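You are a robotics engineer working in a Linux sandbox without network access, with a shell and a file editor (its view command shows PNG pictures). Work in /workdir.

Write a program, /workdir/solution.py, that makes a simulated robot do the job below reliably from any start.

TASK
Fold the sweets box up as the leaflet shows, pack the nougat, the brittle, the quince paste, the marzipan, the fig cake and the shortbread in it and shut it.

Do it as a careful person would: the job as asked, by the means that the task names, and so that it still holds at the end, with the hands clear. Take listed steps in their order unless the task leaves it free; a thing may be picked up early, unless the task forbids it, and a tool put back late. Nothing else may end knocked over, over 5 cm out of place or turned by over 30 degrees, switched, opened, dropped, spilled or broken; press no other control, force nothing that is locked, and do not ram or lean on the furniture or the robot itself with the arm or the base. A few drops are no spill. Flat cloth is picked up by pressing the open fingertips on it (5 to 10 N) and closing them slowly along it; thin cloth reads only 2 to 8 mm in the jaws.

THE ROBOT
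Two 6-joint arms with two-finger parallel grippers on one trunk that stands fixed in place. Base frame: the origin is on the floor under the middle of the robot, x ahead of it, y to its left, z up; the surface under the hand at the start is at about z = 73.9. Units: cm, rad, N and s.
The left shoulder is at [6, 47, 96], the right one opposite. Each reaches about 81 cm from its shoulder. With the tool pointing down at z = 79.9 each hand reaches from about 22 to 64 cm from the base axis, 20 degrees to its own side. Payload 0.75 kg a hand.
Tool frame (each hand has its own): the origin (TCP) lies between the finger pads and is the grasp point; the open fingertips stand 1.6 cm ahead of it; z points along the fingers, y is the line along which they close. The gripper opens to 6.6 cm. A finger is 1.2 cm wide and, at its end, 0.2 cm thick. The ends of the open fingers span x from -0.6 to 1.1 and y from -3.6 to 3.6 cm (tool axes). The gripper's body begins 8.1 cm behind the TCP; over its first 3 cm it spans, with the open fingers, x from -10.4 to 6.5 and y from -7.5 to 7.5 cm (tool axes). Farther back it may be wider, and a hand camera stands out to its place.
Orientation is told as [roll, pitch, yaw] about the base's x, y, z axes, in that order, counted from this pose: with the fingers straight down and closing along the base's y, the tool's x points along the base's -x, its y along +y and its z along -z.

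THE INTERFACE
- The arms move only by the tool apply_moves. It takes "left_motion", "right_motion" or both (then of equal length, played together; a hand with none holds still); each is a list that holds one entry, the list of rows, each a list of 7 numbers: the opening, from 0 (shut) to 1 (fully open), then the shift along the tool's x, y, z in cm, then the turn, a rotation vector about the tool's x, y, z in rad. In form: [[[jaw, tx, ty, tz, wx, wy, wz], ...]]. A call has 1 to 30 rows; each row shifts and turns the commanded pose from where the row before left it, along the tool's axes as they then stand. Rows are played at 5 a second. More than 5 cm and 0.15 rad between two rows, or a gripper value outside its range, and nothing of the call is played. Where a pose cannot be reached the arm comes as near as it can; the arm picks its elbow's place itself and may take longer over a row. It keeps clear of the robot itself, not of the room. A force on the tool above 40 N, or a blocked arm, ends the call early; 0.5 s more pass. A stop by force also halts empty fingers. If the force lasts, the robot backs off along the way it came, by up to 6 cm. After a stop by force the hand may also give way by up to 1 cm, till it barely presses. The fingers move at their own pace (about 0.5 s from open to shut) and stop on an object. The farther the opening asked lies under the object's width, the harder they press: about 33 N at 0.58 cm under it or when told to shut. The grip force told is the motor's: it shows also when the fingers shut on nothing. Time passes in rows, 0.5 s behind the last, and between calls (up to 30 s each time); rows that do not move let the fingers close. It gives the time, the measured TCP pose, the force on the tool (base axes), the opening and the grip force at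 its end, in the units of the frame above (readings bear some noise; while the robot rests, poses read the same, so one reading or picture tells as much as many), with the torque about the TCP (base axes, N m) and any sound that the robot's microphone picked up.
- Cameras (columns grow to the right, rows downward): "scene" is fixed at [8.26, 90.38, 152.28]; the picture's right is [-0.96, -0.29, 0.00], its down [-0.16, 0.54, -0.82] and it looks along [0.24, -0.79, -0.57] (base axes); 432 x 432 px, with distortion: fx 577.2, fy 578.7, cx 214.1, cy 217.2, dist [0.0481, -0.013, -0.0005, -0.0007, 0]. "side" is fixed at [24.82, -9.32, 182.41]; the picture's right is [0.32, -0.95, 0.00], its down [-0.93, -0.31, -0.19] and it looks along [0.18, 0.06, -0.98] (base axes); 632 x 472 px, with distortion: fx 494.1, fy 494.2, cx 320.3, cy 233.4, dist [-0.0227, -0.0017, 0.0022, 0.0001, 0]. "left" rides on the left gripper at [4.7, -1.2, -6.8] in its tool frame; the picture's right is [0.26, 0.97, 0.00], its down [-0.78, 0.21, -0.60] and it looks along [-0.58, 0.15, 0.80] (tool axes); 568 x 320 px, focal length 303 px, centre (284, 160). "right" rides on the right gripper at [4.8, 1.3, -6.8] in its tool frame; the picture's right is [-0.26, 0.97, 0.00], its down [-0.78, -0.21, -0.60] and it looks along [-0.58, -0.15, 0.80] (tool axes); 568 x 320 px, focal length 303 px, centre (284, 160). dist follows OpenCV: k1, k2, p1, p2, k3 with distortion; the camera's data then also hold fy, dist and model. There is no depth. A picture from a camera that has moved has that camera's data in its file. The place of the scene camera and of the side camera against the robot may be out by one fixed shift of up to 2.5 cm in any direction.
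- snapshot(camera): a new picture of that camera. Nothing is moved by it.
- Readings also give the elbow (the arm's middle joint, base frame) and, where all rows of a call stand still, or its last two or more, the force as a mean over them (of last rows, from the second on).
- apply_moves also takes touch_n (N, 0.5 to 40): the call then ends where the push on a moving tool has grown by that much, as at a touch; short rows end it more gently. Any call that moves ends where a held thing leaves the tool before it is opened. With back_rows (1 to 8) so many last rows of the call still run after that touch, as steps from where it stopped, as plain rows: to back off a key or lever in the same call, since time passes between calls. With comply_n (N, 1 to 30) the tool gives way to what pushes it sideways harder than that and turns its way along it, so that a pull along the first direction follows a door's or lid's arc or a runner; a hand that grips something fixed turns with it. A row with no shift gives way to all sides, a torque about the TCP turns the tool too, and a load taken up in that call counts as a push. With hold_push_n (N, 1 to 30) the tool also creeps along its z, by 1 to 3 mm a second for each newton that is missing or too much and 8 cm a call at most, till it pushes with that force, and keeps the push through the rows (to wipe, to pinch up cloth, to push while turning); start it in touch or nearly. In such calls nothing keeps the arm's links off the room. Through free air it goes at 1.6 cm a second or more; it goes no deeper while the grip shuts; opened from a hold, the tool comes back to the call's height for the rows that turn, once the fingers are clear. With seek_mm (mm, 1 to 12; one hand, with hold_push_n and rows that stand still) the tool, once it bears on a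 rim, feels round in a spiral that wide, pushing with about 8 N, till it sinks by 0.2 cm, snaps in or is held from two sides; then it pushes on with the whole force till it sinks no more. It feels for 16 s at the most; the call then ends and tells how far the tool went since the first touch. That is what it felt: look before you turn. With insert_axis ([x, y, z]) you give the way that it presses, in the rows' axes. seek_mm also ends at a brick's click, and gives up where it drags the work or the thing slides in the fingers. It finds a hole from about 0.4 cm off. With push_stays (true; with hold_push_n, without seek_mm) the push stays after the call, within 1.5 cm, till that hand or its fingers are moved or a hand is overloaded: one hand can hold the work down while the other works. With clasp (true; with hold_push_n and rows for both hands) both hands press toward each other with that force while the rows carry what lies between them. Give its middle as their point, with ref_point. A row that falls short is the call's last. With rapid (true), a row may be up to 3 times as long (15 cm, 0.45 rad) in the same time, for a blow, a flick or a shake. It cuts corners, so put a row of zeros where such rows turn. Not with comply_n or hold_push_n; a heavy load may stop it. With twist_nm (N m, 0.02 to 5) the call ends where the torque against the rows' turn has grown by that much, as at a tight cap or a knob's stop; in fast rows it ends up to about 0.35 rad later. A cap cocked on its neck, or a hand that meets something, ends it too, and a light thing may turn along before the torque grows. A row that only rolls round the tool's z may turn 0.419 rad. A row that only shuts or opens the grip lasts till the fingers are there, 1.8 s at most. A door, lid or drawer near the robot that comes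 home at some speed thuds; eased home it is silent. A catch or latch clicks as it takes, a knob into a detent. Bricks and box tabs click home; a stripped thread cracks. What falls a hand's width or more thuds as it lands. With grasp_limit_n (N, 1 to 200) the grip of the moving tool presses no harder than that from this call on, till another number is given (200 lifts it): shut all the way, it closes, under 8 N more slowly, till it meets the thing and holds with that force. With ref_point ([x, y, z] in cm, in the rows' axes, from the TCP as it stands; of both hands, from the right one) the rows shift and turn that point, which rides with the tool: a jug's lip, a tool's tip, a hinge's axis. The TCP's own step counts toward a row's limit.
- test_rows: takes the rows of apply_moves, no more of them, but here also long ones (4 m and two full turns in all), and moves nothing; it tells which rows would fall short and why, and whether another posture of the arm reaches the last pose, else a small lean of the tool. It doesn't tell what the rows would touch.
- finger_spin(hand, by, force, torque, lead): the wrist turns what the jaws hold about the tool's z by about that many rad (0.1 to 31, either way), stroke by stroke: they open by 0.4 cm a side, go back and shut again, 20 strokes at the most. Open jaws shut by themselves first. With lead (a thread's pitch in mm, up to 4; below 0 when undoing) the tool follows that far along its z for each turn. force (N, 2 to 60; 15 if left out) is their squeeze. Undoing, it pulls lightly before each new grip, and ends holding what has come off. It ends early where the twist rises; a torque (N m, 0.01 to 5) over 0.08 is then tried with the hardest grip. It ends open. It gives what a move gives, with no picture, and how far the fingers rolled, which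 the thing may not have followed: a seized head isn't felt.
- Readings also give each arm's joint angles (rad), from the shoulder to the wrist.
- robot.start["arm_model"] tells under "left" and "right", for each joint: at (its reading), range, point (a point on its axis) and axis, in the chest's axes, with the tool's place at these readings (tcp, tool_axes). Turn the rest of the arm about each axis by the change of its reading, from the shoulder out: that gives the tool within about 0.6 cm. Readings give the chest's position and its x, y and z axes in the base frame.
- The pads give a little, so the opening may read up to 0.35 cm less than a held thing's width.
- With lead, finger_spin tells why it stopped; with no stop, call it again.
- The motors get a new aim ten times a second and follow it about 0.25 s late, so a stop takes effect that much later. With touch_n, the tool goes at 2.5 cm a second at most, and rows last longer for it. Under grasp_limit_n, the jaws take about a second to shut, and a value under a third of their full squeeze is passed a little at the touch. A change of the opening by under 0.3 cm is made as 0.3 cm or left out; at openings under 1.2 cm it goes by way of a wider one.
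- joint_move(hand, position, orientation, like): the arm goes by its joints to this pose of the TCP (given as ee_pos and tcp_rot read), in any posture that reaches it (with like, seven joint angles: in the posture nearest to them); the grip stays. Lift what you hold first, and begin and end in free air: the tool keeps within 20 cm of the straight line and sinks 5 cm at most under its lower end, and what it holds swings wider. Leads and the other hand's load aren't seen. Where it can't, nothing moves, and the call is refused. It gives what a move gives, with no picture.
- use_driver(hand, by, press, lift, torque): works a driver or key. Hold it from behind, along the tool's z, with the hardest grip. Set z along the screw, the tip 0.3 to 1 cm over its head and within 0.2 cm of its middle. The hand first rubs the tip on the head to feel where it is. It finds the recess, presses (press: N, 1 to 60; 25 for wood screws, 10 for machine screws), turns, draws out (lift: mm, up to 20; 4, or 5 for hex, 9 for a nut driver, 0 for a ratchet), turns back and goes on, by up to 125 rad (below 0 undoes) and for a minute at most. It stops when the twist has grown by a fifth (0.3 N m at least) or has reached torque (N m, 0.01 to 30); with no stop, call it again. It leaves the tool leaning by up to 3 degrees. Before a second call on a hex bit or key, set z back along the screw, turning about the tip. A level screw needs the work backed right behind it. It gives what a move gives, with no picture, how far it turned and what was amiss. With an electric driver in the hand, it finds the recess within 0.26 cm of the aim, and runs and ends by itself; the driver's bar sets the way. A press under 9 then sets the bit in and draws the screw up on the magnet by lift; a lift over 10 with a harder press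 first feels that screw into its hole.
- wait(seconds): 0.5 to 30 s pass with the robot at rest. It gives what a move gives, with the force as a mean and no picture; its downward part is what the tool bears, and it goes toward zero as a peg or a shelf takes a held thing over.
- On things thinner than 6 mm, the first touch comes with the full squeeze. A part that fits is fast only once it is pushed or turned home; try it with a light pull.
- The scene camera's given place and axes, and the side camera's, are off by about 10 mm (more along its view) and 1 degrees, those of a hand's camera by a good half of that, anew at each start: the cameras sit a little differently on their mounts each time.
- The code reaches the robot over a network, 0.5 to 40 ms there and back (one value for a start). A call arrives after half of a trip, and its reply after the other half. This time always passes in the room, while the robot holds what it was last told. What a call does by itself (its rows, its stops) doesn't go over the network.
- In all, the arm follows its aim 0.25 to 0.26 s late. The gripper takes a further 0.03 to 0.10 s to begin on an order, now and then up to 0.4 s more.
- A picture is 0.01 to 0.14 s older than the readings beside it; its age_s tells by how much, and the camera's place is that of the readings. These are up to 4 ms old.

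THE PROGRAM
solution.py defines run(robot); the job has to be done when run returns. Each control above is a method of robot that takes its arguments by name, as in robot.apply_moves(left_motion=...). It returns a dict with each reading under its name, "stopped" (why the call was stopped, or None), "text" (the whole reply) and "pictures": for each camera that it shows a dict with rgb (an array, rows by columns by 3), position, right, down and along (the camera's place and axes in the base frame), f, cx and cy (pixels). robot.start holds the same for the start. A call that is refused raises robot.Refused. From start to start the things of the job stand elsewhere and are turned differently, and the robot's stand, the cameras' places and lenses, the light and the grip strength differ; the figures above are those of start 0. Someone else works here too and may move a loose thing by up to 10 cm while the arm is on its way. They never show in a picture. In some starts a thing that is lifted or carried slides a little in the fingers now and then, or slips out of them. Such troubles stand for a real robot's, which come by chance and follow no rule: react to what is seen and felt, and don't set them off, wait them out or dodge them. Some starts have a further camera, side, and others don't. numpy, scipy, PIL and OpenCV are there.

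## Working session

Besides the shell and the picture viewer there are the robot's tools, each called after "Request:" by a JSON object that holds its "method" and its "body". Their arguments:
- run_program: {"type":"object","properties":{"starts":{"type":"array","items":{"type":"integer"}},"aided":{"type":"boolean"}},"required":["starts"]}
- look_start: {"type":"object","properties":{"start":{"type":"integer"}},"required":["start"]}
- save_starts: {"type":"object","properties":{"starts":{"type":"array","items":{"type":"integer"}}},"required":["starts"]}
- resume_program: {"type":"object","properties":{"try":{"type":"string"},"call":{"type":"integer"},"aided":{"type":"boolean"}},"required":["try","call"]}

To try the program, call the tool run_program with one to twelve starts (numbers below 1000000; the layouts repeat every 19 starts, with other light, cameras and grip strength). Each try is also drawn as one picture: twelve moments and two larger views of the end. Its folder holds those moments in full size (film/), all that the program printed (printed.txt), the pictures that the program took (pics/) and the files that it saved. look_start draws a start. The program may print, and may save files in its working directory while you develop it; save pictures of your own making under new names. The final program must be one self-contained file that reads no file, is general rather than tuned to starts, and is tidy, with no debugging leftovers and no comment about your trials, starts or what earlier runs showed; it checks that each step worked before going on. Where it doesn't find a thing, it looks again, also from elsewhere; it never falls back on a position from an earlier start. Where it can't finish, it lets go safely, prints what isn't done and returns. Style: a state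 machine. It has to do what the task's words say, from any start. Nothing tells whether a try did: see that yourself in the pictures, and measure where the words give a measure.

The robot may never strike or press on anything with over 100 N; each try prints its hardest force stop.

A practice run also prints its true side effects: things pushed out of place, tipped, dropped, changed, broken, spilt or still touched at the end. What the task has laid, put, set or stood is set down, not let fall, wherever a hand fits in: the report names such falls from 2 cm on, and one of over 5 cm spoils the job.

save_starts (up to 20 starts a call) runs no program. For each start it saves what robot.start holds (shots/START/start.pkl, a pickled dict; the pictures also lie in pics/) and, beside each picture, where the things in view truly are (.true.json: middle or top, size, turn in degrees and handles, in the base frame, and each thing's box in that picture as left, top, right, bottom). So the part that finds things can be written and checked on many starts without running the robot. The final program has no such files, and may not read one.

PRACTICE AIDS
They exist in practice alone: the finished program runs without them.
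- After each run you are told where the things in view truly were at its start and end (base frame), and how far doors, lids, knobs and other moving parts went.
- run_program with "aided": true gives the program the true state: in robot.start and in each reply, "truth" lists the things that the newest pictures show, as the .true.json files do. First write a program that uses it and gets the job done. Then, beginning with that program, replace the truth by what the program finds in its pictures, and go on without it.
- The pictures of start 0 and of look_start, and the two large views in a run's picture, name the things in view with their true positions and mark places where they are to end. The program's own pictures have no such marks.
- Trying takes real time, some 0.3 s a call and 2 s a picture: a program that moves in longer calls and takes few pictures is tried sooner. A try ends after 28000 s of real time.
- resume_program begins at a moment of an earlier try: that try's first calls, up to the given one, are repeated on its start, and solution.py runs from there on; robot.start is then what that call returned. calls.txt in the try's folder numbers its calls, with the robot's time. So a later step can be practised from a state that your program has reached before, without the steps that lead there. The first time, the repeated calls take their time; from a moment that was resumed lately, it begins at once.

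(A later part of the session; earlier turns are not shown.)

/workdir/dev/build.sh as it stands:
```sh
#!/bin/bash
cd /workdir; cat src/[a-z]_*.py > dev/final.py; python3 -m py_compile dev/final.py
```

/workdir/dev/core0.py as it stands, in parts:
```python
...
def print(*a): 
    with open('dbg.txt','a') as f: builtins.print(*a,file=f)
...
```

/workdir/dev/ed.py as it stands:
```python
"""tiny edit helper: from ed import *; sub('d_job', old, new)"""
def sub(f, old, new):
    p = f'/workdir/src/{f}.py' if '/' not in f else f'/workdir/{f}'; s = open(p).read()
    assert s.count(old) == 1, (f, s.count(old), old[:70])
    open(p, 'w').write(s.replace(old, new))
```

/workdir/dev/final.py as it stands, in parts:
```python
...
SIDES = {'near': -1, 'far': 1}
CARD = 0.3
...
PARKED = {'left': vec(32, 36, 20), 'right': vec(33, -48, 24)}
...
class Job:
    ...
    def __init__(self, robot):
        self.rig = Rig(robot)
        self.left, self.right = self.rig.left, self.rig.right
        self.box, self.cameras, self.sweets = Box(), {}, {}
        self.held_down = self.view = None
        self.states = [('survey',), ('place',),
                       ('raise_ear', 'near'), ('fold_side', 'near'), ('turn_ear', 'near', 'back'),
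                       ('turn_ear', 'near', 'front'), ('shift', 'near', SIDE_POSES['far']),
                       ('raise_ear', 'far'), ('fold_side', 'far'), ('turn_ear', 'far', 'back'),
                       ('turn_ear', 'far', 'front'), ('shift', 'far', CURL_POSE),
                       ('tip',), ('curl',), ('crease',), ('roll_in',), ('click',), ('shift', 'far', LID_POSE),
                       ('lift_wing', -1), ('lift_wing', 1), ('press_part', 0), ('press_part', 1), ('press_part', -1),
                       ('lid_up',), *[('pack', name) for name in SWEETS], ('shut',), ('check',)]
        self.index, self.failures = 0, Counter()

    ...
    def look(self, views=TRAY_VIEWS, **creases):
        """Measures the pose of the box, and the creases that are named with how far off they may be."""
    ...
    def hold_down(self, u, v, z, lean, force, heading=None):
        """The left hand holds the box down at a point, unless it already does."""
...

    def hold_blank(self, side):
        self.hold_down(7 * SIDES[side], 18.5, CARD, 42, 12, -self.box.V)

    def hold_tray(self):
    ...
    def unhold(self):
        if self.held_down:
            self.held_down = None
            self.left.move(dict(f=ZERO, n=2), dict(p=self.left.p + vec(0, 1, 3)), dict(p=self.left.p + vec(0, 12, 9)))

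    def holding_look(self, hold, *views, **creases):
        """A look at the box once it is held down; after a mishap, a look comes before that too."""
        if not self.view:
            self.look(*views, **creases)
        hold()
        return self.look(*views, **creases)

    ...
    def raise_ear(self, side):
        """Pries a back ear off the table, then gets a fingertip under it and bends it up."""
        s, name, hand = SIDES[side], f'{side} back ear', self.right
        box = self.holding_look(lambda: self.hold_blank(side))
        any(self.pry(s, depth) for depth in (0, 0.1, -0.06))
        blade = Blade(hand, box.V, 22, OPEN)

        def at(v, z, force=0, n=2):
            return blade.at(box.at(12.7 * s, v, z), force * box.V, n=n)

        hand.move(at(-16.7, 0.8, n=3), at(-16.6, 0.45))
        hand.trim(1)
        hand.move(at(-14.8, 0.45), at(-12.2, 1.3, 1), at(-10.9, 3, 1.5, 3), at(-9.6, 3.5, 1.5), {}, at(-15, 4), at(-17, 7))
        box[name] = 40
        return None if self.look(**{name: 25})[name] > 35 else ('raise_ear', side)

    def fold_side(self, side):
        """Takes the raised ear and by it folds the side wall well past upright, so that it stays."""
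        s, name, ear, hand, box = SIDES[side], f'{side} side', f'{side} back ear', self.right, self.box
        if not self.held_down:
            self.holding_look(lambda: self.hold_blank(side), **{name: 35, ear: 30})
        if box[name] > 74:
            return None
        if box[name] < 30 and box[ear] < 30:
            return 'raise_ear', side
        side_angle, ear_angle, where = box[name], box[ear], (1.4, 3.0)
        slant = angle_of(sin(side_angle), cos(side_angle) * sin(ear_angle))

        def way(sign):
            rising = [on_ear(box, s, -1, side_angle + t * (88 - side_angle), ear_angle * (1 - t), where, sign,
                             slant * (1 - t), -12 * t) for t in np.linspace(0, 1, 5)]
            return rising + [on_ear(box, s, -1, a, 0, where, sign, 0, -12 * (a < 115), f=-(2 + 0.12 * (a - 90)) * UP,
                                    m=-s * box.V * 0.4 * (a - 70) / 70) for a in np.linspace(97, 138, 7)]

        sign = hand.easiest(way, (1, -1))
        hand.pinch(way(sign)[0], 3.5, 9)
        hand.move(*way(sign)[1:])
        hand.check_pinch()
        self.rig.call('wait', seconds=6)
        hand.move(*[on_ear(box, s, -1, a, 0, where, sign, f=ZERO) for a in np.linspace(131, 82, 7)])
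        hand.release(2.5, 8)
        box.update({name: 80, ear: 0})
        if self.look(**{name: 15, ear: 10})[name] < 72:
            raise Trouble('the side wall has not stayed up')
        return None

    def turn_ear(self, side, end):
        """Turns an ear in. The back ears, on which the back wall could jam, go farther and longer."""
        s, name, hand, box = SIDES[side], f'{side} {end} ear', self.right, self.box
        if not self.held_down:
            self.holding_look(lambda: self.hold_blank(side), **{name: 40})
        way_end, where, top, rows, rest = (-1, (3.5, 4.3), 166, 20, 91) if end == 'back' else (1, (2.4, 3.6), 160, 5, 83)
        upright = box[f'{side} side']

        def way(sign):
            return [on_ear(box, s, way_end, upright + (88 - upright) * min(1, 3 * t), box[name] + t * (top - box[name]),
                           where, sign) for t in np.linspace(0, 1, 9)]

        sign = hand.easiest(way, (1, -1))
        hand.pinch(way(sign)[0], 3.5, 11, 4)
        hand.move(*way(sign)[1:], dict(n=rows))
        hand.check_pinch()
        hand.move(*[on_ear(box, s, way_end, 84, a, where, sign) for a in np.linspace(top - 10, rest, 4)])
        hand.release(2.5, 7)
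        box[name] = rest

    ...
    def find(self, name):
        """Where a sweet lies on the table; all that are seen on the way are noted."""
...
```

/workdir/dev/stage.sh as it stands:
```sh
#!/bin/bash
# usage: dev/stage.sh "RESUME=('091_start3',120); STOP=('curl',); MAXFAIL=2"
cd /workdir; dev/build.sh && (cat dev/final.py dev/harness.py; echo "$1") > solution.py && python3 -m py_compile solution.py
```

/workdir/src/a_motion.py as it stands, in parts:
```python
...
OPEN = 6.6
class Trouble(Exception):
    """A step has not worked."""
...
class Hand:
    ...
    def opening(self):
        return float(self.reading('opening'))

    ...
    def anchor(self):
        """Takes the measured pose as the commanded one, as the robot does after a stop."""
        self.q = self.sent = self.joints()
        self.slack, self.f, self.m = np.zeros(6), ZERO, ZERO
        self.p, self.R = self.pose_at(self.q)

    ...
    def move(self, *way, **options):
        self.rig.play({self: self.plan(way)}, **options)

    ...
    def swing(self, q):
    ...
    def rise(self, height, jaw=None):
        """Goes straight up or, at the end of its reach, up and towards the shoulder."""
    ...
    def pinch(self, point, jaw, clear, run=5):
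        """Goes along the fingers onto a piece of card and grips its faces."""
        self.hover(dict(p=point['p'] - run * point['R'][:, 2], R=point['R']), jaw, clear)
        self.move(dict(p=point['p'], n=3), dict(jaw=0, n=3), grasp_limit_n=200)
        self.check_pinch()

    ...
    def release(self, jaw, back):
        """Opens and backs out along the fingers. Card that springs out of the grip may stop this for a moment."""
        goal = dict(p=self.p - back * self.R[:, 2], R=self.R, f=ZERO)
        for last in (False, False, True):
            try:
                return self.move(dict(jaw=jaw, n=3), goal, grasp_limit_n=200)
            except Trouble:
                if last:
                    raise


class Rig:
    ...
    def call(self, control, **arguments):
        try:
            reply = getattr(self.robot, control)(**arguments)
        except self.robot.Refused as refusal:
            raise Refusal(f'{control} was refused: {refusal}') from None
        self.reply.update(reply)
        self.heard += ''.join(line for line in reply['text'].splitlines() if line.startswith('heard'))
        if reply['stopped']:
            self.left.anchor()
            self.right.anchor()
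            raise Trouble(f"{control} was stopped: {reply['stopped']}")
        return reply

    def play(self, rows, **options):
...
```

```bash
cd /workdir; python3 - <<'E'
import pickle,glob
for f in sorted(glob.glob('runs/09*/states/*.pkl')):
    d=pickle.load(open(f,'rb')); r=d['reply']
    k=[(a,b) for a,b in r.items() if 'reach' in a or 'short' in a]
    if k: print(f,d['state'],k)
d=pickle.load(open('runs/093_start8/states/126.pkl','rb')); print(list(d['reply'].keys()))
for f in sorted(glob.glob('runs/*/log.pkl')):
    try: L=pickle.load(open(f,'rb'))
    except Exception as e: continue
    for i,x in enumerate(L):
        s=repr(x)
        j=s.find('out of reach, app')
        if j>0: print(f,i,len(L),s[j-12:j+200].split('\\n')[0])
E
sed -n 107,123p runs/093_start8/dbg.txt | cut -c1-200
```

```text
runs/093_start0/states/77.pkl ('raise_ear', 'near') [('left hand out of reach, approached as far as the arm can', "row 1 (row 1: the arm can't take that pose from this posture; short by 0.0 cm and 0.052 rad)")]
runs/093_start0/states/83.pkl ('raise_ear', 'near') [('left hand out of reach, approached as far as the arm can', "row 1 (row 1: the arm can't take that pose from this posture; short by 0.0 cm and 0.052 rad)")]
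runs/093_start8/states/126.pkl ('raise_ear', 'far') [('right hand out of reach, approached as far as the arm can', "row 1 (row 1: the arm can't take that pose from this posture; short by 0.0 cm and 0.052 rad)")]
runs/093_start8/states/173.pkl ('fold_side', 'far') [('right hand out of reach, approached as far as the arm can', "row 1 (row 1: the arm can't take that pose from this posture; short by 0.0 cm and 0.052 rad)")]
runs/093_start8/states/187.pkl ('turn_ear', 'far', 'back') [('right hand out of reach, approached as far as the arm can', "row 1 (row 1: the arm can't take that pose from this posture; short by 0.0 cm and 0.052 rad)")]
runs/093_start8/states/197.pkl ('turn_ear', 'far', 'front') [('right hand out of reach, approached as far as the arm can', "row 1 (row 1: the arm can't take that pose from this posture; short by 0.0 cm and 0.052 rad)")]
runs/093_start8/states/206.pkl ('shift', 'far', (38, -25, 0)) [('right hand out of reach, approached as far as the arm can', "row 1 (row 1: the arm can't take that pose from this posture; short by 0.0 cm and 0.052 rad)")]
runs/093_start8/states/221.pkl ('tip',) [('right hand out of reach, approached as far as the arm can', "row 1 (row 1: the arm can't take that pose from this posture; short by 0.0 cm and 0.052 rad)")]
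runs/093_start8/states/233.pkl ('tip',) [('right hand out of reach, approached as far as the arm can', "row 1 (row 1: the arm can't take that pose from this posture; short by 0.0 cm and 0.052 rad)")]
['stopped', 'text', 'time_s', 'left_ee_pos', 'left_tcp_rot', 'left_force', 'left_torque', 'left_opening', 'left_finger_force', 'left_joint angles', 'left_elbow', 'right_ee_pos', 'right_tcp_rot', 'right_force', 'right_torque', 'right_opening', 'right_finger_force', 'right_joint angles', 'right_elbow', 'chest position', 'chest axes', 'arm_model', 'taken', "right joints allow a turn about the tool's z of", "left joints allow a turn about the tool's z of", 'left_mean force', 'right_mean force', 'stops so far', 'stopped in row 8 (right hand)', 'right hand out of reach, approached as far as the arm can']
runs/003_start17/log.pkl 6 22 'right hand out of reach, approached as far as the arm can': 'row 4 (row 4: joint 6 at its end (1 is at the shoulder); short by 0.9 cm and 0.035 rad)', "right joints allow a turn about the tool's z of": [0.0, -6.
runs/003_start17/log.pkl 7 22 'right hand out of reach, approached as far as the arm can': "row 1 (row 1: the arm would meet the robot's body; short by 0.5 cm and 0.0 rad)", "right joints allow a turn about the tool's z of": [0.0, -3.142], 'c
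runs/003_start17/log.pkl 8 22 'right hand out of reach, approached as far as the arm can': "row 1 (row 1: the arm would meet the robot's body; short by 0.5 cm and 0.0 rad)", "right joints allow a turn about the tool's z of": [0.0, -3.142], 'c
=== ('shift', 'near', (35.5, -25.5, 15)) call 111 sim 175 real 307 at 14:49:26 pics 21
112 178s shift.unhold l[-6.  29.9  9.7]e[-0.  -0.2  0.3] F[ 3 -4 -3] j0.0 
113 179s picture.rise r[-7.6 10.2 15. ]e[-0.1 -0.1 -0. ] F[ 0  1 -3] j6.55 
114 181s jump.swing r[ -7.3 -18.4  22.1] F[4 1 0] j6.55 
   fit 115 q0.96 n116 d0.2 x=38.7 y=-24.8 y=-5.0 | TRUE [38.6, -24.8] -5.0 t0 nfe=74 nbe=92
116 182s hover.rise r[ -1.6 -18.2  22. ]e[-0.  -0.   0.3] F[4 2 0] j3.96 
117 184s jump.swing r[-11.4  -1.   12.2] F[0 0 3] j3.96 
118 184s pinch.hover r[-11.4  -0.9   7.3]e[0.2 0.  0.3] F[0 0 3] j3.96 
119 185s hover.trim r[-11.6  -1.    7. ]e[ 0. -0.  0.] F[1 0 1] j3.96 
120 187s take_side.pinch r[-10.5  -0.7   2.9]e[0.1 0.3 0.8] F[-11  -8  31] j0.19 
121 190s shift.take_side r[-12.2  -5.    3. ]e[0.2 0.5 0.4] F[2 4 1] j0.19 
122 191s take_side.trim r[-12.2  -5.    2.9]e[0.2 0.4 0.4] F[-2  2 24] j0.19 
123 192s shift.release r[-9.9 -0.7  3. ]e[ 0.5  0.5 -6.6] F[0 0 0] j3.98 
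124 193s picture.rise r[-11.   -1.6   7.1]e[-0.4 -0.7 -7.9] F[ 0  1 -3] j6.58 
125 195s jump.swing r[ -7.5 -18.5  21.5] F[ 0  0 -3] j6.58 
   fit 126 q0.96 n159 d0.2 x=35.7 y=-25.2 y=14.9 | TRUE [35.9, -25.3] 15.0 t0 nbe=92
=== ('raise_ear', 'far') call 126 sim 195 real 331 at 14:49:50 pics 23
```

```bash
cd /workdir; python3 - <<'E'
import pickle,glob
d=pickle.load(open('runs/093_start8/states/126.pkl','rb')); r=d['reply']
for k in ('taken','stops so far','stopped in row 8 (right hand)','text'): print(k,':',r[k])
for f in sorted(glob.glob('runs/003*/log.pkl')):
    L=pickle.load(open(f,'rb'))
    for i in (6,7): print(repr(L[i])[:1800]); print()
E
grep -a -c "out of reach" runs/0{75,04,37}*/log.pkl; sed -n 20,36p runs/093_start8/dbg.txt | cut -c1-250
```

```text
taken : 
stops so far : 1, the hardest at 40 N
stopped in row 8 (right hand) : the force on the tool passed its limit at 40 N (the readings are from after the stop); the commanded pose is now the measured one
text : taken
{'tag': '', 'cam': 'right', 'pic': {'position': array([ 24.39, -15.21,  85.81]), 'right': array([ 0.9366, -0.2638,  0.2308]), 'down': array([-0.3479, -0.7803,  0.5198]), 'along': array([ 0.043 , -0.5671, -0.8225]), 'f': 303.4, 'cx': 284.0, 'cy': 160.0, 'age_s': 0.099, 'rgb': array([[[ 99, 102, 113],
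        [120, 125, 135],
        [123, 128, 138],
        ...,
        [160, 151, 134],
        [160, 150, 135],
        [159, 151, 134]],

       [[124, 128, 138],
        [126, 131, 141],
        [124, 129, 139],
        ...,
        [158, 149, 133],
        [159, 149, 133],
        [159, 151, 134]],

       [[125, 129, 139],
        [125, 130, 139],
        [125, 130, 139],
        ...,
        [160, 151, 134],
        [160, 151, 134],
        [160, 152, 135]],

       ...,

       [[ 32,  30,  29],
        [ 30,  28,  28],
        [ 30,  28,  28],
        ...,
        [185, 168, 153],
        [146, 127, 111],
        [138, 119, 103]],

       [[ 32,  30,  29],
        [ 32,  30,  30],
        [ 31,  29,  28],
        ...,
        [126, 102,  84],
        [114,  88,  71],
        [114,  88,  70]],

       [[ 29,  28,  28],
        [ 31,  29,  29],
        [ 30,  28,  28],
        ...,
        [124,  94,  75],
        [125,  95,  76],
        [124,  95,  76]]], shape=(320, 568, 3), dtype=uint8)}, 'read': {'stopped': None, 'time_s': 17.9, 'left_ee_pos': [44.6, -9.41, 76.77], 'left_tcp_rot': [0.014, -0.611, -1.014], 'left_force': [-7.2, 9.5, 21.4], 'left_torque': [0.33, 0.04, 0.01], 'left_opening': 6.59, 'left_finger_force': 0.1, 'left_joint angles': [0.967, 1.082, 0.0, 0.89, 0.024, 0.56, -0.061], 'left_elbow': [22.6, 22.89, 104.79], 'right_ee_pos': [24.77, -19.88, 78.8], 'right_tcp_rot': [0.244, 0.01, -1.578], 'right_force': [1.1, 0.6, 2.8], 'right_torque': [-0.1, 0.06, -0.

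{'tag': '', 'cam': 'right', 'pic': {'position': array([ 24.32, -15.23,  85.3 ]), 'right': array([ 0.938 , -0.2555,  0.2343]), 'down': array([-0.343 , -0.7812,  0.5216]), 'along': array([ 0.0497, -0.5697, -0.8204]), 'f': 303.4, 'cx': 284.0, 'cy': 160.0, 'age_s': 0.084, 'rgb': array([[[102, 105, 113],
        [ 98, 102, 109],
        [121, 126, 135],
        ...,
        [176, 166, 149],
        [175, 166, 149],
        [178, 168, 151]],

       [[129, 132, 141],
        [127, 132, 141],
        [130, 134, 143],
        ...,
        [174, 164, 147],
        [173, 163, 146],
        [176, 166, 149]],

       [[129, 133, 142],
        [130, 135, 144],
        [129, 133, 142],
        ...,
        [172, 162, 146],
        [172, 163, 145],
        [173, 163, 146]],

       ...,

       [[ 33,  31,  31],
        [ 33,  31,  31],
        [ 32,  30,  30],
        ...,
        [240, 232, 215],
        [242, 233, 217],
        [242, 234, 217]],

       [[ 34,  32,  31],
        [ 32,  30,  31],
        [ 32,  31,  31],
        ...,
        [241, 232, 216],
        [241, 232, 216],
        [239, 230, 213]],

       [[ 34,  32,  31],
        [ 32,  30,  31],
        [ 31,  30,  31],
        ...,
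        [239, 229, 214],
        [241, 232, 217],
        [242, 235, 218]]], shape=(320, 568, 3), dtype=uint8)}, 'read': {'stopped': None, 'time_s': 22.3, 'left_ee_pos': [44.62, -9.44, 76.77], 'left_tcp_rot': [0.014, -0.613, -1.014], 'left_force': [-7.4, 10.5, 21.6], 'left_torque': [0.29, 0.01, 0.02], 'left_opening': 6.59, 'left_finger_force': 0.0, 'left_joint angles': [0.967, 1.082, 0.0, 0.888, 0.024, 0.559, -0.061], 'left_elbow': [22.6, 22.89, 104.79], 'right_ee_pos': [24.78, -19.9, 78.29], 'right_tcp_rot': [0.248, 0.007, -1.569], 'right_force': [0.9, 0.0, 1.9], 'right_torque': [-0.09, 0.0

runs/075_start17/log.pkl:1
runs/004_start17/log.pkl:1
runs/037_start17/log.pkl:1
=== ('place',) call 31 sim 36 real 62 at 14:45:21 pics 14
32 41s hover.rise l[-26.6  44.2  19.7]e[-0.3  0.2 -0.4] F[ 4 -2 -1] j0.0 
33 43s jump.swing l[-0.4 12.7  7.6] F[-3  4  2] j0.0 
34 44s hover.hover l[-0.5 12.8  1.1]e[-0.5  0.5 -1.3] F[-5  4  2] j0.0 
35 45s hover.trim l[ 0.1 12.8  1.5]e[ 0.1  0.3 -1. ] F[ 0 -1 -3] j0.0 
36 46s hover.trim l[ 0.1 12.7  2.2]e[ 0.   0.2 -0.2] F[ 4 -6 -4] j0.0 
37 47s hover.rise r[  8.6 -32.3  23.8]e[-0.4  0.1 -0.3] F[2 0 0] j0.0 
38 48s jump.swing r[ -0.  -22.2   8.6] F[0 1 3] j0.0 
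39 49s hover.hover r[ -0.2 -22.3   2. ]e[-0.4 -0.2 -0.3] F[1 0 3] j0.0 
40 50s hover.trim r[  0.2 -21.9   2.3]e[0.1 0.  0. ] F[-1  1 -3] j0.0 
41 52s drag.together l[-0.  12.2  0.4]e[ 2.7  8.1 -9. ] F[ 2 -5  1] j0.0 r[  1.  -22.1   0.4]e[-14.6  10.5  -8.9] F[ 2 -2  4] j0.0 stopped in row 8 (right hand): the force on the tool passed its limit at 40 N (the readings are from after the stop); t
!!! ('place',): apply_moves was stopped: stopped in row 8 (right hand): the force on the tool passed its limit at 40 N (the readings are from after the stop); the commanded pose is now the measured one
42 54s let_go.release r[  0.9 -21.8   4.6]e[0.  0.3 0.2] F[ 0  0 -3] j1.51 
43 56s let_go.rise r[  0.7 -22.   24.1]e[-0.2  0.2  0.1] F[ 1  0 -3] j1.51 
44 57s let_go.release l[-1.9 13.4  4.7]e[ 0.3 -0.3  1.2] F[ 4 -5 -4] j1.49 
45 59s let_go.rise l[-2.5 13.6 21.2]e[-0.2  0.2  1.2] F[ 1 -2 -3] j1.49 
=== ('place',) call 45 sim 59 real 95 at 14:45:55 pics 14
```

```bash
cd /workdir; for s in 8 3 14; do echo "# $s"; grep -E "fit|=== \(|!!!" runs/093_start$s/dbg.txt | cut -c1-150 | sed 's/real.*//' ; done
```

```text
# 8
=== ('survey',) call 0 sim 0 
=== ('place',) call 31 sim 36 
!!! ('place',): apply_moves was stopped: stopped in row 8 (right hand): the force on the tool passed its limit at 40 N (the readings are from after th
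=== ('place',) call 45 sim 59 
   fit 56 q0.99 n119 d0.2 x=41.4 y=-24.0 y=4.5 | TRUE [41.5, -24.0] 5.0 t0 
=== ('raise_ear', 'near') call 56 sim 75 
   fit 58 q0.99 n122 d5.3 x=41.5 y=-24.0 y=4.7 nbe=1.1 | TRUE [41.5, -24.0] 5.0 t0 
   fit 60 q0.99 n147 d2.9 x=41.6 y=-24.0 y=4.6 nbe=0.1 | TRUE [41.5, -24.0] 5.0 t0 
   fit 67 q1.00 n119 d4.9 x=41.5 y=-24.0 y=4.7 nbe=2.2 | TRUE [41.5, -24.0] 5.0 t0 
   fit 69 q0.99 n146 d2.7 x=41.6 y=-24.1 y=4.5 nbe=0.6 | TRUE [41.5, -24.0] 5.0 t0 
   fit 82 q0.99 n128 d1.2 x=41.4 y=-23.9 y=4.4 nbe=46.8 | TRUE [41.5, -23.9] 4.0 t0 nbe=46
=== ('fold_side', 'near') call 82 sim 107 
   fit 93 q0.89 n140 d0.8 x=41.4 y=-23.8 y=4.4 ns=76.3 nbe=6.2 | TRUE [41.5, -23.8] 4.0 t0 ns=79 nfe=-1 nbe=4 ffe=1
=== ('turn_ear', 'near', 'back') call 93 sim 134 
=== ('turn_ear', 'near', 'front') call 102 sim 157 
=== ('shift', 'near', (35.5, -25.5, 15)) call 111 sim 175 
   fit 115 q0.96 n116 d0.2 x=38.7 y=-24.8 y=-5.0 | TRUE [38.6, -24.8] -5.0 t0 nfe=74 nbe=92
   fit 126 q0.96 n159 d0.2 x=35.7 y=-25.2 y=14.9 | TRUE [35.9, -25.3] 15.0 t0 nbe=92
=== ('raise_ear', 'far') call 126 sim 195 
   fit 128 q0.94 n159 d20.0 x=35.8 y=-25.2 y=14.8 fbe=0.0 | TRUE [35.9, -25.3] 15.0 t0 nbe=92
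   fit 130 q0.98 n150 d1.5 x=35.9 y=-25.3 y=15.0 fbe=0.7 | TRUE [35.9, -25.3] 15.0 t0 ns=80 nfe=74 nbe=92
   fit 136 q0.93 n155 d20.0 x=35.8 y=-25.2 y=14.9 fbe=0.7 | TRUE [35.9, -25.2] 15.0 t0 nfe=74 nbe=92
   fit 138 q0.95 n147 d1.6 x=35.9 y=-25.2 y=15.0 fbe=0.5 | TRUE [35.9, -25.2] 15.0 t0 ns=80 nfe=74 nbe=92
   fit 171 q0.92 n147 d25.0 x=35.9 y=-25.2 y=15.4 fbe=40.0 | TRUE [36.0, -25.2] 15.0 t0 nfe=74 nbe=92 ffe=1
   fit 173 q0.95 n166 d1.1 x=36.0 y=-25.3 y=15.5 fbe=52.9 | TRUE [36.0, -25.2] 15.0 t0 ns=80 nfe=74 nbe=92 ffe=1
=== ('fold_side', 'far') call 173 sim 256 
   fit 185 q0.90 n144 d10.0 x=36.0 y=-25.2 y=15.2 fs=77.8 fbe=0.0 | TRUE [36.0, -25.2] 15.0 t0 nfe=74 nbe=92 fs=79
   fit 187 q0.95 n142 d2.6 x=36.0 y=-25.2 y=15.2 fs=77.0 fbe=9.0 | TRUE [36.0, -25.2] 15.0 t0 ns=80 nfe=74 nbe=92 fs=79
=== ('turn_ear', 'far', 'back') call 187 sim 287 
=== ('turn_ear', 'far', 'front') call 197 sim 310 
=== ('shift', 'far', (38, -25, 0)) call 206 sim 329 
   fit 210 q0.93 n157 d0.2 x=36.8 y=-25.2 y=18.2 | TRUE [36.9, -25.2] 18.0 t0 nbe=92 ffe=81
   fit 221 q0.94 n146 d0.2 x=37.9 y=-25.0 y=1.0 | TRUE [38.0, -25.1] 1.0 t0 nfe=74 nbe=92 ffe=81
=== ('tip',) call 221 sim 349 
!!! ('tip',): the right hand cannot reach [ 46.5 -14.5  24.7]
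=== ('tip',) call 233 sim 373 
# 3
=== ('survey',) call 0 sim 0 
=== ('place',) call 31 sim 36 
   fit 46 q0.99 n134 d0.2 x=41.5 y=-23.3 y=6.4 | TRUE [41.8, -23.4] 6.0 t0 
=== ('raise_ear', 'near') call 46 sim 59 
   fit 48 q1.00 n129 d8.0 x=41.5 y=-23.3 y=6.5 nbe=16.8 | TRUE [41.8, -23.4] 6.0 t0 
   fit 50 q1.00 n147 d3.1 x=41.5 y=-23.3 y=6.3 nbe=1.1 | TRUE [41.8, -23.4] 6.0 t0 
   fit 57 q0.98 n125 d4.1 x=41.4 y=-23.3 y=6.5 nbe=6.4 | TRUE [41.9, -23.4] 6.0 t0 
   fit 69 q1.00 n141 d0.9 x=41.7 y=-23.0 y=6.9 nbe=49.6 | TRUE [42.1, -23.1] 7.0 t0 nbe=49
=== ('fold_side', 'near') call 69 sim 88 
   fit 82 q0.89 n142 d0.8 x=42.0 y=-22.9 y=7.6 ns=77.7 nbe=2.3 | TRUE [42.4, -22.9] 8.0 t0 ns=80 nfe=-1 nbe=4 ffe=1
=== ('turn_ear', 'near', 'back') call 82 sim 116 
=== ('turn_ear', 'near', 'front') call 90 sim 138 
=== ('shift', 'near', (35.5, -25.5, 15)) call 98 sim 155 
   fit 102 q0.87 n144 d0.2 x=41.3 y=-23.3 y=5.0 | TRUE [41.6, -23.4] 5.0 t0 nfe=80 nbe=92
   fit 114 q0.86 n149 d0.2 x=35.9 y=-25.6 y=14.7 | TRUE [36.2, -25.7] 15.0 t0 nbe=92 ffe=1
=== ('raise_ear', 'far') call 114 sim 175 
   fit 116 q0.88 n150 d2.0 x=35.9 y=-25.6 y=14.7 fbe=0.3 | TRUE [36.2, -25.7] 15.0 t0 nbe=92 ffe=1
   fit 123 q0.85 n145 d1.9 x=35.8 y=-25.5 y=14.6 fbe=0.9 | TRUE [36.2, -25.6] 15.0 t0 nfe=80 nbe=92 ffe=1
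   fit 157 q0.86 n143 d25.0 x=36.1 y=-25.4 y=15.6 fbe=40.0 | TRUE [36.4, -25.4] 16.0 t0 nfe=80 nbe=92 ffe=1
   fit 159 q0.99 n187 d1.1 x=36.0 y=-25.4 y=15.5 fbe=53.1 | TRUE [36.4, -25.4] 16.0 t0 ns=80 nfe=80 nbe=92 ffe=1
=== ('fold_side', 'far') call 159 sim 232 
   fit 172 q0.86 n147 d1.4 x=35.8 y=-25.4 y=15.8 fs=76.6 fbe=10.3 | TRUE [36.4, -25.4] 15.0 t0 fw=-2 nfe=80 nbe=92 fs=79 ffe=-1
=== ('turn_ear', 'far', 'back') call 172 sim 262 
=== ('turn_ear', 'far', 'front') call 182 sim 284 
=== ('shift', 'far', (38, -25, 0)) call 191 sim 303 
   fit 195 q0.90 n153 d0.2 x=36.5 y=-25.5 y=18.0 | TRUE [37.1, -25.5] 18.0 t0 nbe=92 ffe=80
   fit 207 q0.88 n149 d0.2 x=37.9 y=-25.1 y=-0.1 | TRUE [38.5, -25.1] 0.0 t0 nfe=80 nbe=92 ffe=80
=== ('tip',) call 207 sim 324 
!!! ('tip',): the right hand cannot reach [ 46.8 -14.8  24.7]
=== ('tip',) call 219 sim 346 
!!! ('tip',): the right hand cannot reach [ 46.8 -14.8  24.7]
=== ('tip',) call 228 sim 365 
# 14
=== ('survey',) call 0 sim 0 
=== ('place',) call 31 sim 36 
   fit 46 q1.00 n122 d0.2 x=41.5 y=-24.0 y=5.7 | TRUE [41.1, -24.5] 5.0 t0 
=== ('raise_ear', 'near') call 46 sim 58 
   fit 48 q0.99 n124 d8.2 x=41.5 y=-24.0 y=5.8 nbe=-1.2 | TRUE [41.1, -24.5] 5.0 t0 
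   fit 50 q0.98 n145 d2.7 x=41.7 y=-24.2 y=5.9 nbe=1.2 | TRUE [41.1, -24.5] 5.0 t0 
   fit 57 q1.00 n121 d8.1 x=41.5 y=-23.9 y=5.8 nbe=-1.8 | TRUE [41.1, -24.5] 5.0 t0 
   fit 59 q0.99 n142 d2.9 x=41.7 y=-24.1 y=5.9 nbe=1.1 | TRUE [41.1, -24.5] 5.0 t0 
   fit 72 q0.99 n132 d1.2 x=41.5 y=-23.8 y=5.7 nbe=45.4 | TRUE [41.1, -24.4] 5.0 t0 nbe=46
=== ('fold_side', 'near') call 72 sim 90 
   fit 83 q0.88 n146 d0.8 x=41.3 y=-24.0 y=5.5 ns=81.0 nbe=2.6 | TRUE [41.1, -24.4] 5.0 t0 ns=79 nfe=-1 nbe=4 ffe=1
=== ('turn_ear', 'near', 'back') call 83 sim 118 
=== ('turn_ear', 'near', 'front') call 93 sim 141 
=== ('shift', 'near', (35.5, -25.5, 15)) call 102 sim 159 
   fit 106 q0.95 n115 d0.2 x=37.8 y=-25.3 y=-6.8 | TRUE [37.3, -25.8] -7.0 t0 nfe=71 nbe=93
   fit 118 q0.85 n148 d0.2 x=35.2 y=-25.6 y=15.6 | TRUE [35.0, -25.8] 15.0 t0 nbe=93
=== ('raise_ear', 'far') call 118 sim 179 
   fit 120 q0.88 n149 d9.0 x=35.1 y=-25.6 y=15.6 fbe=-5.1 | TRUE [35.0, -25.8] 15.0 t0 nbe=93
   fit 122 q0.99 n151 d1.5 x=35.5 y=-25.5 y=15.6 fbe=0.4 | TRUE [35.0, -25.8] 15.0 t0 ns=79 nfe=71 nbe=93
   fit 129 q0.78 n131 d5.9 x=35.2 y=-25.6 y=15.6 fbe=-5.6 | TRUE [35.0, -25.9] 15.0 t0 nfe=71 nbe=93
   fit 131 q0.98 n148 d1.5 x=35.6 y=-25.6 y=15.6 fbe=0.4 | TRUE [35.0, -25.9] 15.0 t0 ns=79 nfe=71 nbe=93
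   fit 166 q0.83 n140 d25.0 x=35.3 y=-25.6 y=15.7 fbe=40.0 | TRUE [35.1, -25.9] 15.0 t0 nfe=71 nbe=93 ffe=1
   fit 168 q0.98 n164 d1.1 x=35.6 y=-25.6 y=15.9 fbe=52.2 | TRUE [35.1, -25.9] 15.0 t0 ns=79 nfe=71 nbe=93 ffe=1
=== ('fold_side', 'far') call 168 sim 243 
   fit 181 q0.87 n145 d3.3 x=35.1 y=-25.7 y=16.0 fs=75.5 fbe=6.2 | TRUE [35.1, -25.9] 15.0 t0 nfe=71 nbe=93 fs=79 ffe=-1
=== ('turn_ear', 'far', 'back') call 181 sim 271 
=== ('turn_ear', 'far', 'front') call 191 sim 294 
=== ('shift', 'far', (38, -25, 0)) call 200 sim 313 
   fit 204 q0.79 n158 d0.2 x=36.5 y=-25.9 y=21.1 | TRUE [36.6, -26.1] 20.0 t0 nbe=93 ffe=78
   fit 216 q0.88 n150 d0.2 x=37.6 y=-25.5 y=1.0 | TRUE [37.5, -25.8] 0.0 t0 nfe=71 nbe=93 ffe=78
=== ('tip',) call 216 sim 335 
!!! ('tip',): the right hand cannot reach [ 46.4 -15.   24.7]
=== ('tip',) call 228 sim 359 
!!! ('tip',): the right hand cannot reach [ 46.4 -15.   24.7]
=== ('tip',) call 237 sim 379 
```

```bash
cd /workdir; for s in 3 14 17 11; do echo "# $s"; awk '/=== \(.turn_ear., .near., .front/,/=== \(.raise_ear., .far/' runs/093_start$s/dbg.txt | grep -v "jump.swing\|rise" | cut -c1-150 | sed 's/real.*//' ; done
```

```text
# 3
=== ('turn_ear', 'near', 'front') call 90 sim 138 
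93 141s pinch.hover r[-11.6  13.6   6.4]e[-0.1  0.1 -0. ] F[1 1 2] j3.47 
94 142s hover.trim r[-11.5  13.5   6.4]e[ 0.1  0.  -0. ] F[ 2  5 -1] j3.47 
95 144s turn_ear.pinch r[-10.7  13.4   2.4]e[-0.  -0.1 -0.1] F[-2 -4  4] j0.19 
96 150s _run_code.turn_ear r[-9.1  6.4  2.6]e[-0.1 -0.  -0. ] F[3 2 0] j0.22 
97 153s _run_code.turn_ear r[-7.1 10.3  2.8]e[-0.3 -0.  -0.1] F[-4 -6  6] j0.19 
98 155s turn_ear.release r[-7.8 10.2  9.5]e[-0.3 -0.1 -0.4] F[ 2  1 -2] j2.48 
=== ('shift', 'near', (35.5, -25.5, 15)) call 98 sim 155 
99 158s shift.unhold l[-5.6 30.1  9.6]e[-0.   0.1  0.2] F[ 3 -3 -3] j0.0 
   fit 102 q0.87 n144 d0.2 x=41.3 y=-23.3 y=5.0 | TRUE [41.6, -23.4] 5.0 t0 nfe=80 nbe=92
105 164s pinch.hover r[-11.5  -1.    7.1]e[-0.1 -0.   0.1] F[0 1 2] j3.97 
106 165s hover.trim r[-11.5  -1.    7. ]e[-0.1 -0.  -0.1] F[-3 -2  0] j3.97 
107 165s hover.trim r[-11.3  -0.8   7. ]e[ 0.1  0.2 -0. ] F[ 0  0 -3] j3.97 
108 167s take_side.pinch r[-10.3  -1.    2.2]e[ 0.2 -0.   0.1] F[-5 -3 13] j0.19 
109 170s shift.take_side r[-15.7  -4.3   2.5]e[ 0.2  0.1 -0. ] F[ 2  2 -3] j0.19 
110 170s take_side.trim r[-15.8  -4.5   2.6]e[ 0.1 -0.   0.1] F[ 0 -1 -5] j0.19 
111 172s shift.release r[-10.7  -1.1   9.5]e[-0.2 -0.2 -0. ] F[ 1  1 -3] j3.97 
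   fit 114 q0.86 n149 d0.2 x=35.9 y=-25.6 y=14.7 | TRUE [36.2, -25.7] 15.0 t0 nbe=92 ffe=1
=== ('raise_ear', 'far') call 114 sim 175 
# 14
=== ('turn_ear', 'near', 'front') call 93 sim 141 
96 144s pinch.hover r[-10.9  13.3   6.5]e[ 0.2 -0.1  0. ] F[1 0 2] j3.5 
97 145s hover.trim r[-11.   13.3   6.4]e[ 0.2 -0.1 -0.1] F[0 0 1] j3.5 
98 146s hover.trim r[-11.3  13.4   6.4]e[-0.2 -0.1 -0.1] F[ 2  5 -2] j3.5 
99 148s turn_ear.pinch r[-10.5  13.5   2.5]e[-0.   0.1  0. ] F[ 0 -2  0] j0.21 
100 154s _run_code.turn_ear r[-9.9  7.4  2.6]e[-1.   0.8 -0. ] F[-1  7 -3] j0.21 
101 157s _run_code.turn_ear r[-7.8 11.3  2.9]e[-1.1  0.9 -0. ] F[-6 -1  2] j0.21 
102 159s turn_ear.release r[-7.7 10.4  9.5]e[-0.2  0.1 -0.4] F[ 0  0 -4] j2.51 
=== ('shift', 'near', (35.5, -25.5, 15)) call 102 sim 159 
103 162s shift.unhold l[-5.9 30.   9.6]e[-0.3 -0.1  0.2] F[ 4 -3 -2] j0.0 
   fit 106 q0.95 n115 d0.2 x=37.8 y=-25.3 y=-6.8 | TRUE [37.3, -25.8] -7.0 t0 nfe=71 nbe=93
109 169s pinch.hover r[-11.   -0.8   7.4]e[-0.   0.2  0.3] F[0 0 2] j3.97 
110 170s hover.trim r[-11.   -0.9   7.1]e[-0.   0.1  0. ] F[0 1 3] j3.97 
111 170s hover.trim r[-11.   -1.2   7.1]e[-0.1 -0.2 -0. ] F[0 0 2] j3.97 
112 172s take_side.pinch r[-10.4  -1.3   2.2]e[-0.1 -0.3  0. ] F[-2 -3 13] j0.19 
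113 174s shift.take_side r[-11.4  -5.1   2.6]e[-0.  0.  0.] F[ 3  3 -3] j0.19 
114 175s take_side.trim r[-11.4  -5.4   2.5]e[-0.1 -0.2 -0.1] F[-3 -3  1] j0.19 
115 177s shift.release r[-10.6  -1.1   9.5]e[-0.1 -0.2 -0. ] F[ 0  0 -4] j3.99 
   fit 118 q0.85 n148 d0.2 x=35.2 y=-25.6 y=15.6 | TRUE [35.0, -25.8] 15.0 t0 nbe=93
=== ('raise_ear', 'far') call 118 sim 179 
# 17
=== ('turn_ear', 'near', 'front') call 93 sim 142 
96 146s pinch.hover r[-11.9  13.5   6.2]e[-0.4 -0.  -0.2] F[0 1 2] j3.5 
97 146s hover.trim r[-11.7  13.4   6.2]e[-0.2 -0.  -0.2] F[ 0  0 -3] j3.5 
98 147s hover.trim r[-11.5  13.5   6.5]e[0.  0.  0.1] F[ 0 -1 -3] j3.5 
99 149s turn_ear.pinch r[-10.5  13.7   2.6]e[0.1 0.2 0.1] F[-4 -4  3] j0.19 
100 156s _run_code.turn_ear r[-9.8  7.1  2.6]e[-0.8  0.6 -0. ] F[-1  5 -2] j0.22 
101 159s _run_code.turn_ear r[-7.5 11.1  3. ]e[-0.7  0.7  0.1] F[-6 -2  1] j0.19 
102 161s turn_ear.release r[-7.4 10.3  9.8]e[ 0.2  0.1 -0. ] F[ 0  1 -4] j2.5 
=== ('shift', 'near', (35.5, -25.5, 15)) call 102 sim 161 
103 164s shift.unhold l[-5.6 30.1  9.2]e[ 0.  -0.1 -0.3] F[ 3 -4 -3] j0.0 
   fit 106 q0.89 n125 d0.2 x=39.5 y=-24.1 y=-3.0 | TRUE [39.5, -24.8] -4.0 t0 nfe=75 nbe=92
109 170s pinch.hover r[-11.2  -0.8   7.4]e[0.2 0.2 0.3] F[0 1 2] j4.0 
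110 171s hover.trim r[-11.2  -1.    7. ]e[ 0.2  0.  -0. ] F[1 1 2] j4.0 
111 172s hover.trim r[-11.3  -1.2   7. ]e[ 0.  -0.2 -0. ] F[ 3  2 -4] j4.0 
112 174s take_side.pinch r[-10.5  -1.    2.4]e[ 0.  -0.   0.3] F[-5 -4 15] j0.19 
113 176s shift.take_side r[-13.4  -5.6   2.6]e[-0.   0.2  0.1] F[ 3  3 -3] j0.19 
114 177s take_side.trim r[-13.5  -5.9   2.5]e[-0.1 -0.2 -0.1] F[0 0 1] j0.19 
115 179s shift.release r[-10.6  -1.3   9.6]e[-0.1 -0.3  0.1] F[ 0  0 -3] j3.98 
   fit 118 q0.96 n133 d0.2 x=35.4 y=-25.7 y=15.2 | TRUE [35.5, -26.3] 14.0 t0 nbe=92
=== ('raise_ear', 'far') call 118 sim 182 
# 11
=== ('turn_ear', 'near', 'front') call 96 sim 140 
99 144s pinch.hover r[-11.6  13.4   6.2]e[-0.2 -0.  -0.2] F[0 1 0] j3.49 
100 144s hover.trim r[-11.5  13.4   6.1]e[-0.1 -0.  -0.3] F[ 3  3 -2] j3.49 
101 145s hover.trim r[-11.3  13.4   6.4]e[ 0.1 -0.  -0. ] F[ 1  2 -3] j3.49 
102 147s turn_ear.pinch r[-10.5  13.6   2.7]e[0.1 0.1 0.2] F[-4 -4  5] j0.22 
103 154s _run_code.turn_ear r[-9.8  7.3  2.6]e[-0.9  0.8  0.1] F[ 0  6 -2] j0.22 
104 156s _run_code.turn_ear r[-7.5 11.   3.1]e[-0.7  0.7  0.1] F[-6 -1  2] j0.22 
105 159s turn_ear.release r[-7.5 10.2  9.9]e[ 0.1 -0.1  0. ] F[ 0  1 -3] j2.48 
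=== ('shift', 'near', (35.5, -25.5, 15)) call 105 sim 159 
106 161s shift.unhold l[-6.2 30.   9.5]e[ 0.2 -0.1  0.1] F[ 3 -4 -4] j0.0 
   fit 109 q0.93 n125 d0.2 x=39.9 y=-24.9 y=-5.4 | TRUE [39.4, -25.2] -6.0 t0 nfe=75 nbe=92
112 168s pinch.hover r[-11.1  -0.9   7.3]e[0.2 0.1 0.3] F[0 1 3] j4.0 
113 169s hover.trim r[-11.1  -1.    7.1]e[0.1 0.  0.1] F[1 0 2] j4.0 
114 170s hover.trim r[-11.4  -1.1   7. ]e[-0.1 -0.1 -0.1] F[0 1 1] j4.0 
115 172s take_side.pinch r[-10.5  -0.9   2.6]e[0.  0.1 0.5] F[-6 -6 21] j0.22 
116 174s shift.take_side r[-13.6  -5.3   2.6]e[0.  0.2 0.1] F[ 3  3 -3] j0.22 
117 175s take_side.trim r[-13.6  -5.4   2.6]e[0.  0.1 0.1] F[ 0  2 13] j0.22 
118 177s shift.release r[-10.5  -1.    9.5]e[-0.  -0.1  0. ] F[ 0  1 -2] j4.0 
   fit 121 q0.93 n153 d0.2 x=35.5 y=-25.8 y=14.7 | TRUE [35.1, -25.8] 14.0 t0 nbe=92
=== ('raise_ear', 'far') call 121 sim 179 
```

```bash
cd /workdir/dev; python3 - <<'E'
from ed import *
sub('a_motion','''        self.move(dict(p=point['p'], n=3), dict(jaw=0, n=3), grasp_limit_n=200)
''','''        self.move(dict(p=point['p'], n=3), dict(n=2), dict(jaw=0, n=3), grasp_limit_n=200)
''')
sub('a_motion','''        for last in (False, False, True):
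            try:
                return self.move(dict(jaw=jaw, n=3), goal, grasp_limit_n=200)
            except Trouble:
                if last:
                    raise
''','''        for way in ([dict(jaw=jaw, n=3), goal], [dict(goal, jaw=jaw, n=6)]):
            with suppress(Trouble):
                return self.move(*way, grasp_limit_n=200)
        return self.move(dict(goal, jaw=jaw, n=6))
''')
sub('a_motion','''        if reply['stopped']:
            self.left.anchor()
            self.right.anchor()
            raise Trouble(f"{control} was stopped: {reply['stopped']}")
        return reply
''','''        cut_short = [hand for hand in (self.left, self.right)
                     if reply['stopped'] or f'{hand.name} hand out of reach' in reply['text']]
        for hand in cut_short:
            hand.anchor()
        if cut_short:
            raise Trouble(f"{control} ended early: {reply['stopped'] or 'out of reach'}")
        return reply
''')
sub('d_job','''        self.held_down = self.view = None
        for hand in (self.right, self.left):
            for action in (lambda: hand.release(max(hand.jaw, min(OPEN, hand.opening() + 1.5)), 4 * (hand.p[2] < 18)),
                           lambda: hand.rise(PARKED[hand.name][2])):
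                with suppress(Trouble):
                    action()
''','''        """Frees both hands. The last move, by the joints, also sets right a command that a stop has left amiss."""
        self.view = None
        for hand in (self.right, self.left):
            with suppress(Trouble):
                if hand is self.left and self.held_down:
                    self.unhold()
                else:
                    hand.release(max(hand.jaw, min(OPEN, hand.opening() + 1.5)), 4 * (hand.p[2] < 18))
            with suppress(Trouble):
                hand.rise(PARKED[hand.name][2])
            with suppress(Trouble):
                hand.swing(hand.q)
''')
sub('d_job','''    def hold_blank(self, side):
        self.hold_down(7 * SIDES[side], 18.5, CARD, 42, 12, -self.box.V)
''','''    def hold_blank(self, u):
        self.hold_down(u, 18.5, CARD, 42, 12, -self.box.V)
''')
sub('d_job','''        box = self.holding_look(lambda: self.hold_blank(side))
''','''        box = self.holding_look(lambda: self.hold_blank(7 * s))
''')
sub('d_job','''self.holding_look(lambda: self.hold_blank(side), **{name: 35, ear: 30})''','''self.holding_look(lambda: self.hold_blank(7 * s), **{name: 35, ear: 30})''')
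sub('d_job','''        if not self.held_down:
            self.holding_look(lambda: self.hold_blank(side), **{name: 40})
        way_end, where, top, rows, rest = (-1, (3.5, 4.3), 166, 20, 91) if end == 'back' else (1, (2.4, 3.6), 160, 5, 83)
''','''        way_end, where, top, rows, rest = (-1, (3.5, 4.3), 166, 20, 91) if end == 'back' else (1, (2.4, 3.6), 160, 5, 83)
        if not self.view:
            self.look(**{name: 40})
        self.hold_blank(7 * s if end == 'back' else -5 * s)
''')
E
./build.sh; python3 dry.py 3 | tail -40; cd ..; dev/stage.sh "RESUME=[('093_start3',207)]; MAXFAIL=3"
```

```text
('survey',) 31 s 14 pics 0.1 cpu
('place',) 17 s 1 pics 0.2 cpu
('raise_ear', 'near') 48 s 2 pics 0.3 cpu
('fold_side', 'near') 25 s 1 pics 0.2 cpu
('turn_ear', 'near', 'back') 20 s 0 pics 0.2 cpu
('turn_ear', 'near', 'front') 24 s 0 pics 0.2 cpu
('shift', 'near', (35.5, -25.5, 15)) 18 s 2 pics 0.1 cpu
('raise_ear', 'far') 48 s 2 pics 0.3 cpu
('fold_side', 'far') 25 s 1 pics 0.2 cpu
('turn_ear', 'far', 'back') 20 s 0 pics 0.2 cpu
('turn_ear', 'far', 'front') 24 s 0 pics 0.2 cpu
('shift', 'far', (38, -25, 0)) 18 s 2 pics 0.1 cpu
('tip',) 20 s 1 pics 0.2 cpu
('curl',) 35 s 2 pics 0.2 cpu
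('crease',) 24 s 1 pics 0.2 cpu
('roll_in',) 42 s 1 pics 0.2 cpu
('click',) 14 s 0 pics 0.1 cpu
('shift', 'far', (33, -14.5, 14)) 15 s 2 pics 0.1 cpu
('lift_wing', -1) 23 s 1 pics 0.2 cpu
('lift_wing', 1) 20 s 1 pics 0.2 cpu
('press_part', 0) 24 s 1 pics 0.1 cpu
('press_part', 1) 23 s 1 pics 0.1 cpu
('press_part', -1) 22 s 1 pics 0.2 cpu
('lid_up',) 23 s 2 pics 0.2 cpu
('pack', 'nougat') 26 s 5 pics 0.4 cpu
('pack', 'brittle') 20 s 3 pics 0.4 cpu
('pack', 'quince paste') 20 s 3 pics 0.4 cpu
('pack', 'marzipan') 21 s 3 pics 0.2 cpu
('pack', 'fig cake') 20 s 3 pics 0.2 cpu
('pack', 'shortbread') 20 s 3 pics 0.2 cpu
('shut',) 36 s 1 pics 0.3 cpu
('check',) 4 s 1 pics 0.0 cpu
3 [ 37. -13.   0.] sim 769 calls 470 pics 61
```

Request:
{"method": "resume_program", "body": {"try": "093_start3", "call": 207, "aided": true}}

```text
start 3: the program ran to its end; ended at 508 s after 130 calls; force stops 1, the hardest at 43 N; side effects: none; picture: runs/096_start3/film.png
truly, at the start (base frame, cm): sweets box middle [36.7, -13.3, 74.0], turned 180.0 degrees; nougat middle [32.1, 12.3, 74.8], turned 1.0 degrees; sweets box inside top [36.7, -13.5, 74.2], turned 180.0 degrees; brittle middle [31.9, 22.7, 74.8], turned 2.0 degrees; quince paste middle [42.2, 12.4, 74.8], turned 9.0 degrees; marzipan middle [42.3, 19.7, 74.8], turned 23.0 degrees; fig cake middle [57.0, 9.4, 74.8], turned -31.0 degrees; shortbread middle [53.8, 22.6, 74.8], turned 1.0 degrees; sweets box left side middle [49.3, -13.3, 74.0], turned to 0.0 degrees (shut 90.0, open 0.0); sweets box front wall middle [36.7, -0.7, 74.0], turned to -0.0 degrees (shut 90.0, open 0.0); sweets box back wall middle [36.6, -25.9, 74.0], turned to -0.0 degrees (shut 90.0, open 0.0); sweets box wall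 top middle [36.7, 2.1, 74.0], turned to -0.0 degrees (shut 90.0, open 0.0); sweets box left front ear middle [49.3, -0.6, 74.0], turned to -0.0 degrees (shut 90.0, open 0.0); sweets box right side middle [24.1, -13.3, 74.0], turned to 0.0 degrees (shut 90.0, open 0.0); sweets box left back ear middle [49.2, -25.9, 74.0], turned to 0.0 degrees (shut 90.0, open 0.0); sweets box inner wall middle [36.7, 4.8, 74.0], turned to 0.0 degrees (shut 90.0, open 0.0)
truly, at the end (base frame, cm): sweets box middle [34.8, -16.5, 74.0], turned 176.0 degrees; nougat middle [32.1, 12.3, 74.8], turned 1.0 degrees; sweets box inside top [34.8, -16.7, 74.2], turned 176.0 degrees; brittle middle [31.9, 22.7, 74.8], turned 2.0 degrees; quince paste middle [42.2, 12.4, 74.8], turned 9.0 degrees; marzipan middle [42.3, 19.7, 74.8], turned 23.0 degrees; fig cake middle [57.0, 9.4, 74.8], turned -31.0 degrees; shortbread middle [53.8, 22.6, 74.8], turned 1.0 degrees; sweets box inner wall middle [35.9, -1.4, 77.5], turned to 82.0 degrees (shut 90.0, open 0.0); sweets box right front ear middle [27.7, -5.7, 77.1], turned to 81.3 degrees (shut 90.0, open 0.0); sweets box wall top middle [35.9, -1.2, 75.0], turned to 8.8 degrees (shut 90.0, open 0.0); sweets box front wall middle [35.7, -4.0, 74.5], turned to 10.0 degrees (shut 90.0, open 0.0); sweets box left front ear middle [43.5, -6.8, 77.1], turned to 80.3 degrees (shut 90.0, open 0.0); sweets box right back ear middle [26.0, -25.6, 77.1], turned to 91.8 degrees (shut 90.0, open 0.0); sweets box right side middle [24.1, -15.7, 76.4], turned to 76.6 degrees (shut 90.0, open 0.0); sweets box left back ear middle [42.1, -26.9, 77.1], turned to 90.7 degrees (shut 90.0, open 0.0)
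truly, parts that move: sweets box left side turns from 90 (shut) to 0 (open) degrees: 0 at the start, 0 to 86.8 on the way, 76 at the end; sweets box front wall turns from 90 (shut) to 0 (open) degrees: -0 at the start, -0 to 43.3 on the way, 10 at the end; sweets box back wall turns from 90 (shut) to 0 (open) degrees: -0 at the start, -0.1 to 25 on the way, 22.7 at the end; sweets box wall top turns from 90 (shut) to 0 (open) degrees: -0 at the start, -0 to 25.3 on the way, 8.8 at the end; sweets box left front ear turns from 90 (shut) to 0 (open) degrees: -0 at the start, -0 to 84.2 on the way, 80.3 at the end; sweets box right side turns from 90 (shut) to 0 (open) degrees: 0 at the start, 0 to 85.8 on the way, 76.6 at the end; sweets box left back ear turns from 90 (shut) to 0 (open) degrees: 0 at the start, 0 to 90.8 on the way, 90.7 at the end; sweets box inner wall turns from 90 (shut) to 0 (open) degrees: 0 at the start, 0 to 154.8 on the way, 82 at the end
('roll_in',): apply_moves ended early: stopped in row 7 (left hand): the force on the tool passed its limit at 43 N (the readings 
('roll_in',): the left hand does not hold the card
('roll_in',): the left hand cannot reach [32.5 -7.1  1. ]
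```

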